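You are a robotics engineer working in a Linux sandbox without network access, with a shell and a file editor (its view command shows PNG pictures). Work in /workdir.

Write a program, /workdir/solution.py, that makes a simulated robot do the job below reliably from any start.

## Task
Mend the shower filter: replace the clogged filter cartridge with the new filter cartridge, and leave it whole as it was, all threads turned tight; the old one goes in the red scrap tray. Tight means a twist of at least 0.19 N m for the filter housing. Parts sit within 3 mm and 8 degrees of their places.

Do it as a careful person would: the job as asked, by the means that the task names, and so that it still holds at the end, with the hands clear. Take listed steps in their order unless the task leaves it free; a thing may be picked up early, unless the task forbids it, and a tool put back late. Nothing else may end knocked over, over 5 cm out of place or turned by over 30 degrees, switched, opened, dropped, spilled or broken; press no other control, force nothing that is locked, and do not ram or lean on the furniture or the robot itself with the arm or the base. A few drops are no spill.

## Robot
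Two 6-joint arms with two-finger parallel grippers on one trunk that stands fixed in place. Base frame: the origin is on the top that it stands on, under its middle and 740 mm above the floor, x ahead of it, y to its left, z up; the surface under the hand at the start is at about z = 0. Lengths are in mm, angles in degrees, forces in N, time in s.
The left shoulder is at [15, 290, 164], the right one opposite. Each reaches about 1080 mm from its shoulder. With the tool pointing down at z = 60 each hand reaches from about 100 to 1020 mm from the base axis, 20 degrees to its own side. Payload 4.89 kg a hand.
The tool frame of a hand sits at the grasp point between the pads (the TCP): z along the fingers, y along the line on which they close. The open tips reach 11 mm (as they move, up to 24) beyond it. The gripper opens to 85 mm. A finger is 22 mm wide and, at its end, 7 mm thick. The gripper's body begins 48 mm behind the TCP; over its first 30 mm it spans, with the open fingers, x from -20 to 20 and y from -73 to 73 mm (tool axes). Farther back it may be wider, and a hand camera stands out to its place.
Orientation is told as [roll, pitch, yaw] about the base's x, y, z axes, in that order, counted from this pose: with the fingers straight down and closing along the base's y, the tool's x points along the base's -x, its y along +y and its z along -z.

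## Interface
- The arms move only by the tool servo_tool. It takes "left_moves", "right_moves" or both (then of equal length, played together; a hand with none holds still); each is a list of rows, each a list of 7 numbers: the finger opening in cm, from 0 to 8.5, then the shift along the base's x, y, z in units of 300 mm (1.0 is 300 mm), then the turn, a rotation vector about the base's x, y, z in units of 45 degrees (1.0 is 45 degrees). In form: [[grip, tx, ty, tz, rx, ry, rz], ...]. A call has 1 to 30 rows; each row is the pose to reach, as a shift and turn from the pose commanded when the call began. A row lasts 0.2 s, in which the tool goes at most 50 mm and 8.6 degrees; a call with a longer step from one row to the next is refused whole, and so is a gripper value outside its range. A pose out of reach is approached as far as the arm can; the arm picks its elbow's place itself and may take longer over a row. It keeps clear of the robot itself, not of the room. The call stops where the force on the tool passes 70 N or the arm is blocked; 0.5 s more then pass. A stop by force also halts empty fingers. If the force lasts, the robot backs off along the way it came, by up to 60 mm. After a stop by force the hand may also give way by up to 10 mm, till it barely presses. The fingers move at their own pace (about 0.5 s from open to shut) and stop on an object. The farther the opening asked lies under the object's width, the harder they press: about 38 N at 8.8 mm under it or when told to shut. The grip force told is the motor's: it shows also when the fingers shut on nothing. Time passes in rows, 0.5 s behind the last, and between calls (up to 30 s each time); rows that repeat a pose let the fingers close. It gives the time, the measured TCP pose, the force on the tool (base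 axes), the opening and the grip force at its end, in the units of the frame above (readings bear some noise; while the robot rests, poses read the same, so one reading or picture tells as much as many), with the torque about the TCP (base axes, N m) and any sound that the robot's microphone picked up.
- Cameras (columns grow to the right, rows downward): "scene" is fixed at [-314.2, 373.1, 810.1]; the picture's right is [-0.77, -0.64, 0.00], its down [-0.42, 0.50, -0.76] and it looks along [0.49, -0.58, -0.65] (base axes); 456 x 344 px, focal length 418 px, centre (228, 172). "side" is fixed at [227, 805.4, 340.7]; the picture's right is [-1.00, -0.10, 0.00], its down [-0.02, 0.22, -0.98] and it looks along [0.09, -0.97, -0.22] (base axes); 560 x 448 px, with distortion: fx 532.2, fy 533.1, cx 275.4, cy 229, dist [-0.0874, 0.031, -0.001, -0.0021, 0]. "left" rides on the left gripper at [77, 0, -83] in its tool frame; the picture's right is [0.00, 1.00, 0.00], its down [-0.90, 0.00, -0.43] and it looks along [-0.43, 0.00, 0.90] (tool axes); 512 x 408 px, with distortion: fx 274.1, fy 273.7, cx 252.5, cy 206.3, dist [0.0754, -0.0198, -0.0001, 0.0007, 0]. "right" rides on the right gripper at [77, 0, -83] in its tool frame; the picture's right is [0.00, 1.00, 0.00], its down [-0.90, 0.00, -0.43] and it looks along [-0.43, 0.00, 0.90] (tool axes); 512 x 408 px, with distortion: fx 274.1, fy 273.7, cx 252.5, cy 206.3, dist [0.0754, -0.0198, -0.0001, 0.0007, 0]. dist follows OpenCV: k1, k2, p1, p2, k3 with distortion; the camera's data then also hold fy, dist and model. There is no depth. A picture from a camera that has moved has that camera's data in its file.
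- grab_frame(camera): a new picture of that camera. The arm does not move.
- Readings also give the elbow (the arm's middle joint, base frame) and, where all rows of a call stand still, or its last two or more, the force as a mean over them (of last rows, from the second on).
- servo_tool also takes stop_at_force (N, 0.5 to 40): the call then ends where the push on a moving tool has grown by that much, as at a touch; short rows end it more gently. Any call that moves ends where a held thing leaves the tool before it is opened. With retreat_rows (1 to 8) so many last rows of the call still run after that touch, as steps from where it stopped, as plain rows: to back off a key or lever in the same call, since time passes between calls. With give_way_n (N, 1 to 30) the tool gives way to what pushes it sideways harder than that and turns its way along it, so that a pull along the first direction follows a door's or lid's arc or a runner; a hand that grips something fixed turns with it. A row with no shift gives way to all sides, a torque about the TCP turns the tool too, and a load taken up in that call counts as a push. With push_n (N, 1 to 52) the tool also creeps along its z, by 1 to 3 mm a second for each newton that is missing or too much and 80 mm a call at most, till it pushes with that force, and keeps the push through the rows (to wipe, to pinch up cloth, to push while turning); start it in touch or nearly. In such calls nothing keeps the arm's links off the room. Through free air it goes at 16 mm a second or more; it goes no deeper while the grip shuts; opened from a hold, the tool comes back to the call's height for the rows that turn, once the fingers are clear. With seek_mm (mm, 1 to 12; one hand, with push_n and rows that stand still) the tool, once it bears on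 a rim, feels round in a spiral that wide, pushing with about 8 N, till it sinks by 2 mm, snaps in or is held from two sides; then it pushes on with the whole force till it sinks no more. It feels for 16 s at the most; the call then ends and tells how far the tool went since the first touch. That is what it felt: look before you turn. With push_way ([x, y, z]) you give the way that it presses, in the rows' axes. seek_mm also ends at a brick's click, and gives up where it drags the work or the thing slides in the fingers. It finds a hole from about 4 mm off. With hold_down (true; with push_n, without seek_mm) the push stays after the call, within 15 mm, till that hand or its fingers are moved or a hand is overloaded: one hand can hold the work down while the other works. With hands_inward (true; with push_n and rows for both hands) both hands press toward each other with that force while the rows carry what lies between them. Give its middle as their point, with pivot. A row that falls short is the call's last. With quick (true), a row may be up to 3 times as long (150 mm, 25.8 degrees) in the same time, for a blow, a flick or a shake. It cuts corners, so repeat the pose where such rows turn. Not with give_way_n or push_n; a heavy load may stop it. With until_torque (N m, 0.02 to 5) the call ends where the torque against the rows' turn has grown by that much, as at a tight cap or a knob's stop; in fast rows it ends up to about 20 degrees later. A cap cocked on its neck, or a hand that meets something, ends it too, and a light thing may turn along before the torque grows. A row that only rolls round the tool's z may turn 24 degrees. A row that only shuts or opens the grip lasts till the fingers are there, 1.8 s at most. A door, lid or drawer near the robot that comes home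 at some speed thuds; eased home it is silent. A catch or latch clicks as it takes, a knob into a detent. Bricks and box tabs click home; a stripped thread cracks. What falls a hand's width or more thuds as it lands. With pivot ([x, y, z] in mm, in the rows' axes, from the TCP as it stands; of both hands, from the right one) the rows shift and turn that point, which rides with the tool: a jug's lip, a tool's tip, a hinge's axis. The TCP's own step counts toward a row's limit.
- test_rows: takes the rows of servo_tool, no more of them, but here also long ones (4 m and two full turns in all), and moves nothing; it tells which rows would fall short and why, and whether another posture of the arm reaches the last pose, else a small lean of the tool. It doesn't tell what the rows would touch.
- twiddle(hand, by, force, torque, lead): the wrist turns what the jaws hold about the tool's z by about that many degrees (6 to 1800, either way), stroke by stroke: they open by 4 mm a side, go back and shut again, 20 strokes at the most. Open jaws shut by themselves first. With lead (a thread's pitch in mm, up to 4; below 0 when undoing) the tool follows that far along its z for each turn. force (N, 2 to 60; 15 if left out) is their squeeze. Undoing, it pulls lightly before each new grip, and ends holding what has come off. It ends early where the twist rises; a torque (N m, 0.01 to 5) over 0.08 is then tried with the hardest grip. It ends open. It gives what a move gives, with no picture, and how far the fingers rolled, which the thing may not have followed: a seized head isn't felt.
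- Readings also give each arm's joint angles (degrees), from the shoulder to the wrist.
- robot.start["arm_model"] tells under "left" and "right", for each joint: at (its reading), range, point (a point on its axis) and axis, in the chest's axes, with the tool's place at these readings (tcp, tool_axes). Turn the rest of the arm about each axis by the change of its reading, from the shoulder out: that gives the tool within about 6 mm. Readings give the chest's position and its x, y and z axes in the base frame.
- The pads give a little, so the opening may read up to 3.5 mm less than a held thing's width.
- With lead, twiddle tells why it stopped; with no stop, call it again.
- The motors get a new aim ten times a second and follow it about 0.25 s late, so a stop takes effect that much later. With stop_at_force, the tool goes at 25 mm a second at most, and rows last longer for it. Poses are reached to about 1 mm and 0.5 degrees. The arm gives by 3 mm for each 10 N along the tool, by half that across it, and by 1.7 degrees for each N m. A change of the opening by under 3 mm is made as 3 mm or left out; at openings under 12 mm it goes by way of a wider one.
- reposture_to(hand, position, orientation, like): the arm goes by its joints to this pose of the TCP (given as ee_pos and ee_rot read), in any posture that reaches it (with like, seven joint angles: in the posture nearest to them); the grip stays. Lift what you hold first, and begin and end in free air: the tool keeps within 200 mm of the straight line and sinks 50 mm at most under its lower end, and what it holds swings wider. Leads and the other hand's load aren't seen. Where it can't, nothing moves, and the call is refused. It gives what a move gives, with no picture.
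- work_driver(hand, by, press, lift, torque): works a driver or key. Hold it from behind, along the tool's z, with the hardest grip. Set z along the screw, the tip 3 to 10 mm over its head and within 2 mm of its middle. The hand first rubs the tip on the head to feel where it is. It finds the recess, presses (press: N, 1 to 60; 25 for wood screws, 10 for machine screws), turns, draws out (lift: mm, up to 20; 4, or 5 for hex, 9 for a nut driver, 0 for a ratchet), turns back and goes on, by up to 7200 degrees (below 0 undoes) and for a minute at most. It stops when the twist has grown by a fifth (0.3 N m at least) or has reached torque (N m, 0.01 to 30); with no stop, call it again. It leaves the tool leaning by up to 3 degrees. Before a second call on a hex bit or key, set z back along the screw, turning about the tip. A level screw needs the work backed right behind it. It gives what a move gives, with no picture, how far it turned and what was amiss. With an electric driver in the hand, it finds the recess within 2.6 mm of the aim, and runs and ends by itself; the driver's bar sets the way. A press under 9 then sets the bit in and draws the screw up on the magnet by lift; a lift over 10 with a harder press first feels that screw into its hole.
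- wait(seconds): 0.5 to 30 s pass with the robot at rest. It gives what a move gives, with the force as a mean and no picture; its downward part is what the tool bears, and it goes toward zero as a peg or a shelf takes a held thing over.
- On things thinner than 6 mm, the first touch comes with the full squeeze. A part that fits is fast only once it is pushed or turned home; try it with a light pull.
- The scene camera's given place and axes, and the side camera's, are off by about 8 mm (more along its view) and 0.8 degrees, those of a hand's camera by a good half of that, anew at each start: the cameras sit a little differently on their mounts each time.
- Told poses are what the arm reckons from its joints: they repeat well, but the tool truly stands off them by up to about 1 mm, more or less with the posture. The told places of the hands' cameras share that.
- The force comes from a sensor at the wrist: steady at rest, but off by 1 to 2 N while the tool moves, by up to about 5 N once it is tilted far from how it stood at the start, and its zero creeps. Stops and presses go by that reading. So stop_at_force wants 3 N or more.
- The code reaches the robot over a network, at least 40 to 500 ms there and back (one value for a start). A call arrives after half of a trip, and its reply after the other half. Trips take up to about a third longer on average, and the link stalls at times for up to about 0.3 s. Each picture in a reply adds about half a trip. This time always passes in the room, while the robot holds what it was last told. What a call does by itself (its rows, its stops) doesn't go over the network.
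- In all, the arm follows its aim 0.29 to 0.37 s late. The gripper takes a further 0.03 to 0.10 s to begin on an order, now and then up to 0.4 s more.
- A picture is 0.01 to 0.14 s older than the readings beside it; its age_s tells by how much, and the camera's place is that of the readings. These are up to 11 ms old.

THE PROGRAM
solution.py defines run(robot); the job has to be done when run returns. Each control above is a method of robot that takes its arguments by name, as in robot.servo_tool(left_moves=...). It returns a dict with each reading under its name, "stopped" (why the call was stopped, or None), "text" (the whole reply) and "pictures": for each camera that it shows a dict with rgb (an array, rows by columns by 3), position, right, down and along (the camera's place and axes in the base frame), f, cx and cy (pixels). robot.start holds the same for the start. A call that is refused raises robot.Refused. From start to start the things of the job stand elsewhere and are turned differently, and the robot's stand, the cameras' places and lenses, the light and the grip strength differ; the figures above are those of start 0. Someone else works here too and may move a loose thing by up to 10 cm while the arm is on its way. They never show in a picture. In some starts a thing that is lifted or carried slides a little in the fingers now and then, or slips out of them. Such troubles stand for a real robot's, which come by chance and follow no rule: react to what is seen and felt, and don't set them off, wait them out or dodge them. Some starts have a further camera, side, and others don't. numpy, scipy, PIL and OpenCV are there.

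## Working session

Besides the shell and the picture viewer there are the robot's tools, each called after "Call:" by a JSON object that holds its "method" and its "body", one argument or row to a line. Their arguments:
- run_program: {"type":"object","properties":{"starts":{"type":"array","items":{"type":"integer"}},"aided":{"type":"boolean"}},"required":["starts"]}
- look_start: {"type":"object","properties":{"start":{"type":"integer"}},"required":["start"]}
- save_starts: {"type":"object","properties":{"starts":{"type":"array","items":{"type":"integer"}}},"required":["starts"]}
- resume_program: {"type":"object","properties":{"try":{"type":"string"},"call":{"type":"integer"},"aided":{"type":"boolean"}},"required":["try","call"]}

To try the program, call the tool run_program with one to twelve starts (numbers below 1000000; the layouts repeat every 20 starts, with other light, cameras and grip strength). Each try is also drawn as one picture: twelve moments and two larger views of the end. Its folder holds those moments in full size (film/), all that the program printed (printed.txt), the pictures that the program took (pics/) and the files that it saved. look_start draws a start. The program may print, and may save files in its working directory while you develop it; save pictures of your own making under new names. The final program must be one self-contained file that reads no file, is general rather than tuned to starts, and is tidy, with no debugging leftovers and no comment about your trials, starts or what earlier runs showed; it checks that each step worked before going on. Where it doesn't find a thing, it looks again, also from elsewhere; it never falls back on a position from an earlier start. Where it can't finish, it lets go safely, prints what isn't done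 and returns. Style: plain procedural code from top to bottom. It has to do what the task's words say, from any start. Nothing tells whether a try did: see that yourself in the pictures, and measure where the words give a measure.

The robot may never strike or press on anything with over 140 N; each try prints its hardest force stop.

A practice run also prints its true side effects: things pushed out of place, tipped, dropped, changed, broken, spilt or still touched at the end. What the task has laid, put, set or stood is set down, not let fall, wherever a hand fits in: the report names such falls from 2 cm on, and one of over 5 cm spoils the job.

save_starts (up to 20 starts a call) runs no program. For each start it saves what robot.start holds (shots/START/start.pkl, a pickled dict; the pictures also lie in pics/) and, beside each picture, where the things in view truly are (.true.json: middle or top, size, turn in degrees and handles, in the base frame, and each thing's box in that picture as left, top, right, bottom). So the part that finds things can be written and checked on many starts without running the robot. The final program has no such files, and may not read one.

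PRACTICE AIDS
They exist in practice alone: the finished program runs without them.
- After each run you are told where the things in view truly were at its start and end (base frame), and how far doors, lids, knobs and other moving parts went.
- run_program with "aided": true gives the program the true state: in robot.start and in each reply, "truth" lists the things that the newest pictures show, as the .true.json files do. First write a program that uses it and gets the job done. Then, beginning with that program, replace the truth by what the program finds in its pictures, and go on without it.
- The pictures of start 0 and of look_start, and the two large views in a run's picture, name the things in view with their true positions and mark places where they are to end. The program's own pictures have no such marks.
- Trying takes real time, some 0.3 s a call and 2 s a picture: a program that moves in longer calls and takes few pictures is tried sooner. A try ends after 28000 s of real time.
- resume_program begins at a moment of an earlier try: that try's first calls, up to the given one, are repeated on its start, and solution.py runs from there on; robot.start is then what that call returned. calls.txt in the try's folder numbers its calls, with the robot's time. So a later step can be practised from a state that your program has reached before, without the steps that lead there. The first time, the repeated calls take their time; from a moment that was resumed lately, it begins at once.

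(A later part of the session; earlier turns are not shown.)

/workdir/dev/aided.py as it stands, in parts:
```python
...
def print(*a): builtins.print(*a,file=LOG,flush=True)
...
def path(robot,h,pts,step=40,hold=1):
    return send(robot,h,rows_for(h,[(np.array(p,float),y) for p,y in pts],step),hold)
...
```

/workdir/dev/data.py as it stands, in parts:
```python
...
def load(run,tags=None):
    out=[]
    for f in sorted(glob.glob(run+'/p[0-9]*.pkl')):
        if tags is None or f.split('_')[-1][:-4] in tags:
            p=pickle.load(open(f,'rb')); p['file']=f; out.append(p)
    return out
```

```bash
cd /workdir && cat > dev/events.py <<'E'
import json,glob,numpy as np,sys,re
def seq(run):
    out=[]
    for f in sorted(glob.glob(run+'/pics/*_right.json'))[1:]:
        j=json.load(open(f)); p=np.array(j['position']); a=np.array(j['along']); d=np.array(j['down'])
        z=0.903*a-0.429*d; x=-0.429*a-0.903*d; out.append((int(f[-14:-11]),p-77*x+83*z))
    return out
def groups(run):
    g=[];cur=[];last=0
    s=seq(run)
    for i,(n,t) in enumerate(s):
        if t[2]>400:
            if cur: g.append((cur,n)); cur=[]
        else: cur.append((n,t))
    return g
for run in sorted(glob.glob('runs/03[4679]_*')):
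    ev=[]
    for k,(g,nxt) in enumerate(groups(run)):
        z=[round(t[2]) for n,t in g]
        while len(z)>=4 and all(abs(v-200)<3 for v in z[:4]): z=z[4:]; g=g[4:]
        if not z: continue
        if k==0:
            if len(z)==6 and nxt-g[-1][0]<15: continue
            if len(z)!=9: ev.append(f'H0{z[6:]}+{nxt-g[-1][0]}')
            continue
        if len(z)==5: continue
        if len(z)==2 and z[1]>z[0]: continue
        if len(z)==3 and z[2]-z[1]>70: continue
        ev.append(f"{'MOVED' if len(z)==1 else 'LOST' if len(z) in(2,3) else '?'}{z}+{nxt-g[-1][0]}@{g[0][0]}")
    if ev: print(run[5:],*ev)
E
python3 dev/events.py; python3 - <<'E'
import json,glob,numpy as np,cv2
rows=[]
for r in ('039_start150024','039_start480327'):
    fs=sorted(glob.glob(f'/workdir/runs/{r}/pics/*_right.png')); sel=[fs[-14],fs[-9],fs[-8],fs[-4]]
    ims=[cv2.resize(cv2.imread(f),None,fx=.62,fy=.62,interpolation=cv2.INTER_AREA) for f in sel]
    for im,f in zip(ims,sel): cv2.putText(im,r[9:]+' '+f[-13:-10],(4,16),0,.6,(0,255,255),2)
    rows.append(np.hstack(ims))
cv2.imwrite('/workdir/dev/o.png',np.vstack(rows))
E
```

```text
034_start200 LOST[161, 76]+5@199
034_start203 LOST[210, 126]+13@161
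034_start205 LOST[161, 75]+11@203
034_start207 LOST[109, 24]+6@245
034_start209 H0[200, 200, 199, 199, 240, 78, 163]+6
034_start210 H0[200, 200, 200, 200, 240, 78, 163]+6
034_start211 H0[240]+11
036_start214 LOST[231, 146, 179]+11@116 MOVED[161]+8@199
036_start217 H0[200, 200, 200, 200]+39
036_start3782 LOST[211, 126]+11@160 LOST[161, 75]+11@235
036_start4903 LOST[160, 77]+5@203 LOST[109, 24]+11@273
037_start10004 LOST[160, 76]+5@203
037_start109913 LOST[211, 126]+12@160 LOST[161, 76]+11@219 LOST[117, 32]+10@420 LOST[161, 77]+10@512 LOST[161, 76]+11@545 LOST[162, 76]+10@598
037_start121014 LOST[109, 24]+5@247
037_start21105 H0[200, 200, 200, 200, 240, 77, 162]+6
037_start76610 MOVED[161]+6@288 LOST[162, 76]+11@312
039_start150024 LOST[109, 23]+11@245
039_start354317 LOST[211, 126]+13@161
039_start370226 LOST[161, 77]+5@200
039_start465418 LOST[161, 76]+11@200 LOST[109, 24]+11@276
039_start480327 LOST[109, 24]+12@240
039_start687620 H0[199, 200, 200, 200, 240, 78, 163]+6
039_start798721 LOST[161, 77]+5@201
```

View /workdir/dev/o.png

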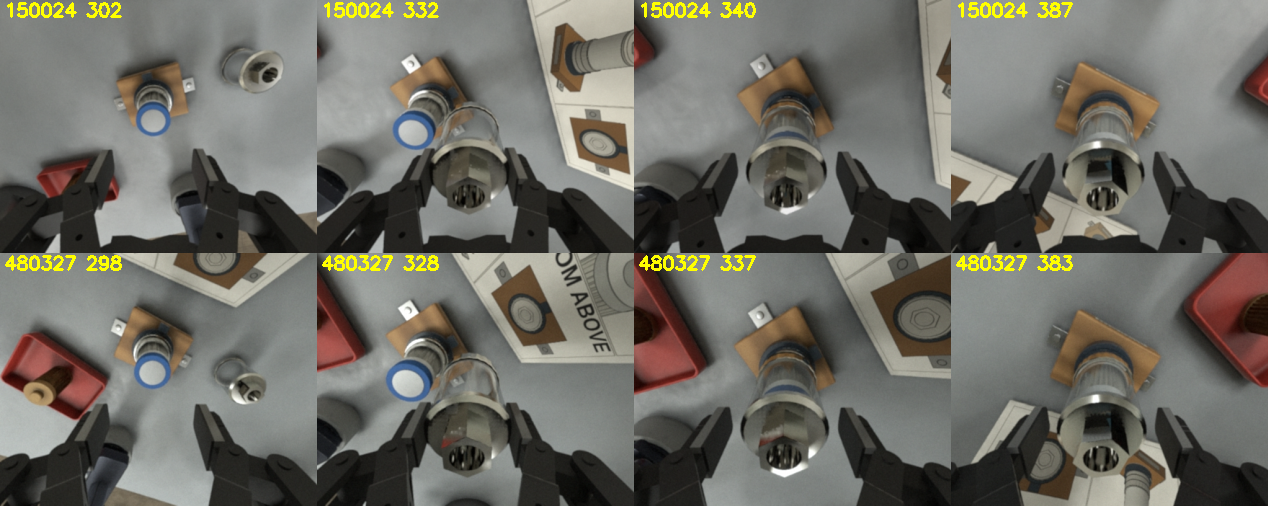

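```bash
cd /workdir && python3 - <<'E'
import sys,glob,numpy as np,cv2,json
sys.path.insert(0,'dev')
def seq(run):
    out=[]
    for f in sorted(glob.glob(run+'/pics/*_right.json'))[1:]:
        j=json.load(open(f)); p=np.array(j['position']); a=np.array(j['along']); d=np.array(j['down'])
        z=0.903*a-0.429*d; x=-0.429*a-0.903*d; out.append((int(f[-14:-11]),p-77*x+83*z))
    return out
rows=[]
for r,first in (('034_start211',9),('036_start217',12),('036_start214',15)):
    s=seq('runs/'+r); print(r,[(n,int(t[2])) for n,t in s[8:24]])
    ims=[]
    for n,t in s[first:first+4]:
        im=cv2.resize(cv2.imread(f'runs/{r}/pics/{n:03d}_right.png'),None,fx=.62,fy=.62,interpolation=cv2.INTER_AREA)
        cv2.putText(im,f'{r[9:]} {n}',(4,16),0,.6,(0,255,255),2); ims.append(im)
    rows.append(np.hstack(ims))
cv2.imwrite('dev/o.png',np.vstack(rows))
E
cmp solution.py dev/main.py && cmp solution.py runs/039_start480327/solution.py && echo final-file-ok; grep -c "truth\|pickle\|open(" solution.py
```

```text
034_start211 [(54, 137), (87, 239), (98, 420), (104, 420), (110, 419), (118, 230), (123, 146), (130, 179), (139, 23), (142, 108), (148, 419), (153, 420), (161, 211), (165, 125), (173, 189), (181, 80)]
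036_start217 [(54, 137), (62, 199), (69, 200), (75, 199), (81, 200), (120, 419), (125, 419), (131, 419), (139, 230), (144, 146), (151, 180), (159, 23), (162, 108), (168, 420), (173, 419), (181, 210)]
036_start214 [(53, 136), (85, 240), (93, 76), (96, 161), (102, 419), (108, 420), (116, 231), (120, 146), (128, 179), (139, 419), (144, 420), (150, 420), (158, 211), (162, 125), (170, 190), (178, 80)]
final-file-ok
0
```

View /workdir/dev/o.png

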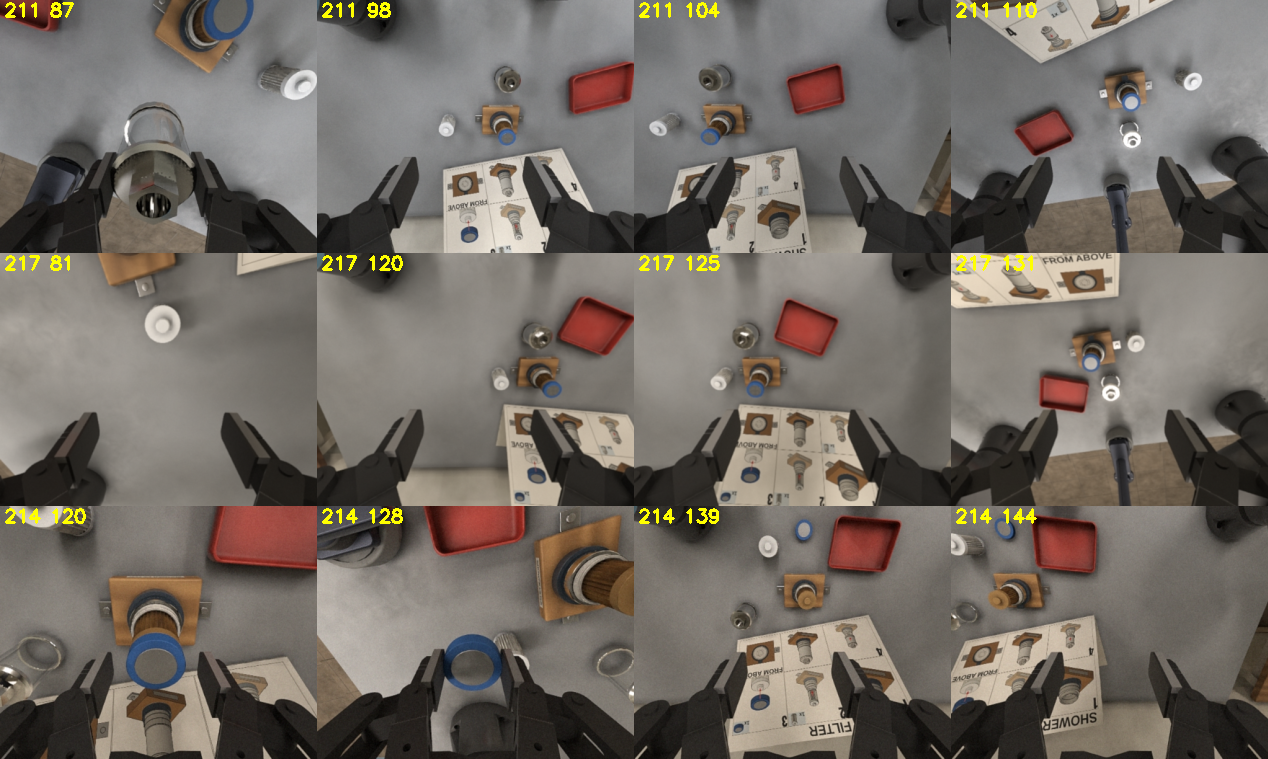

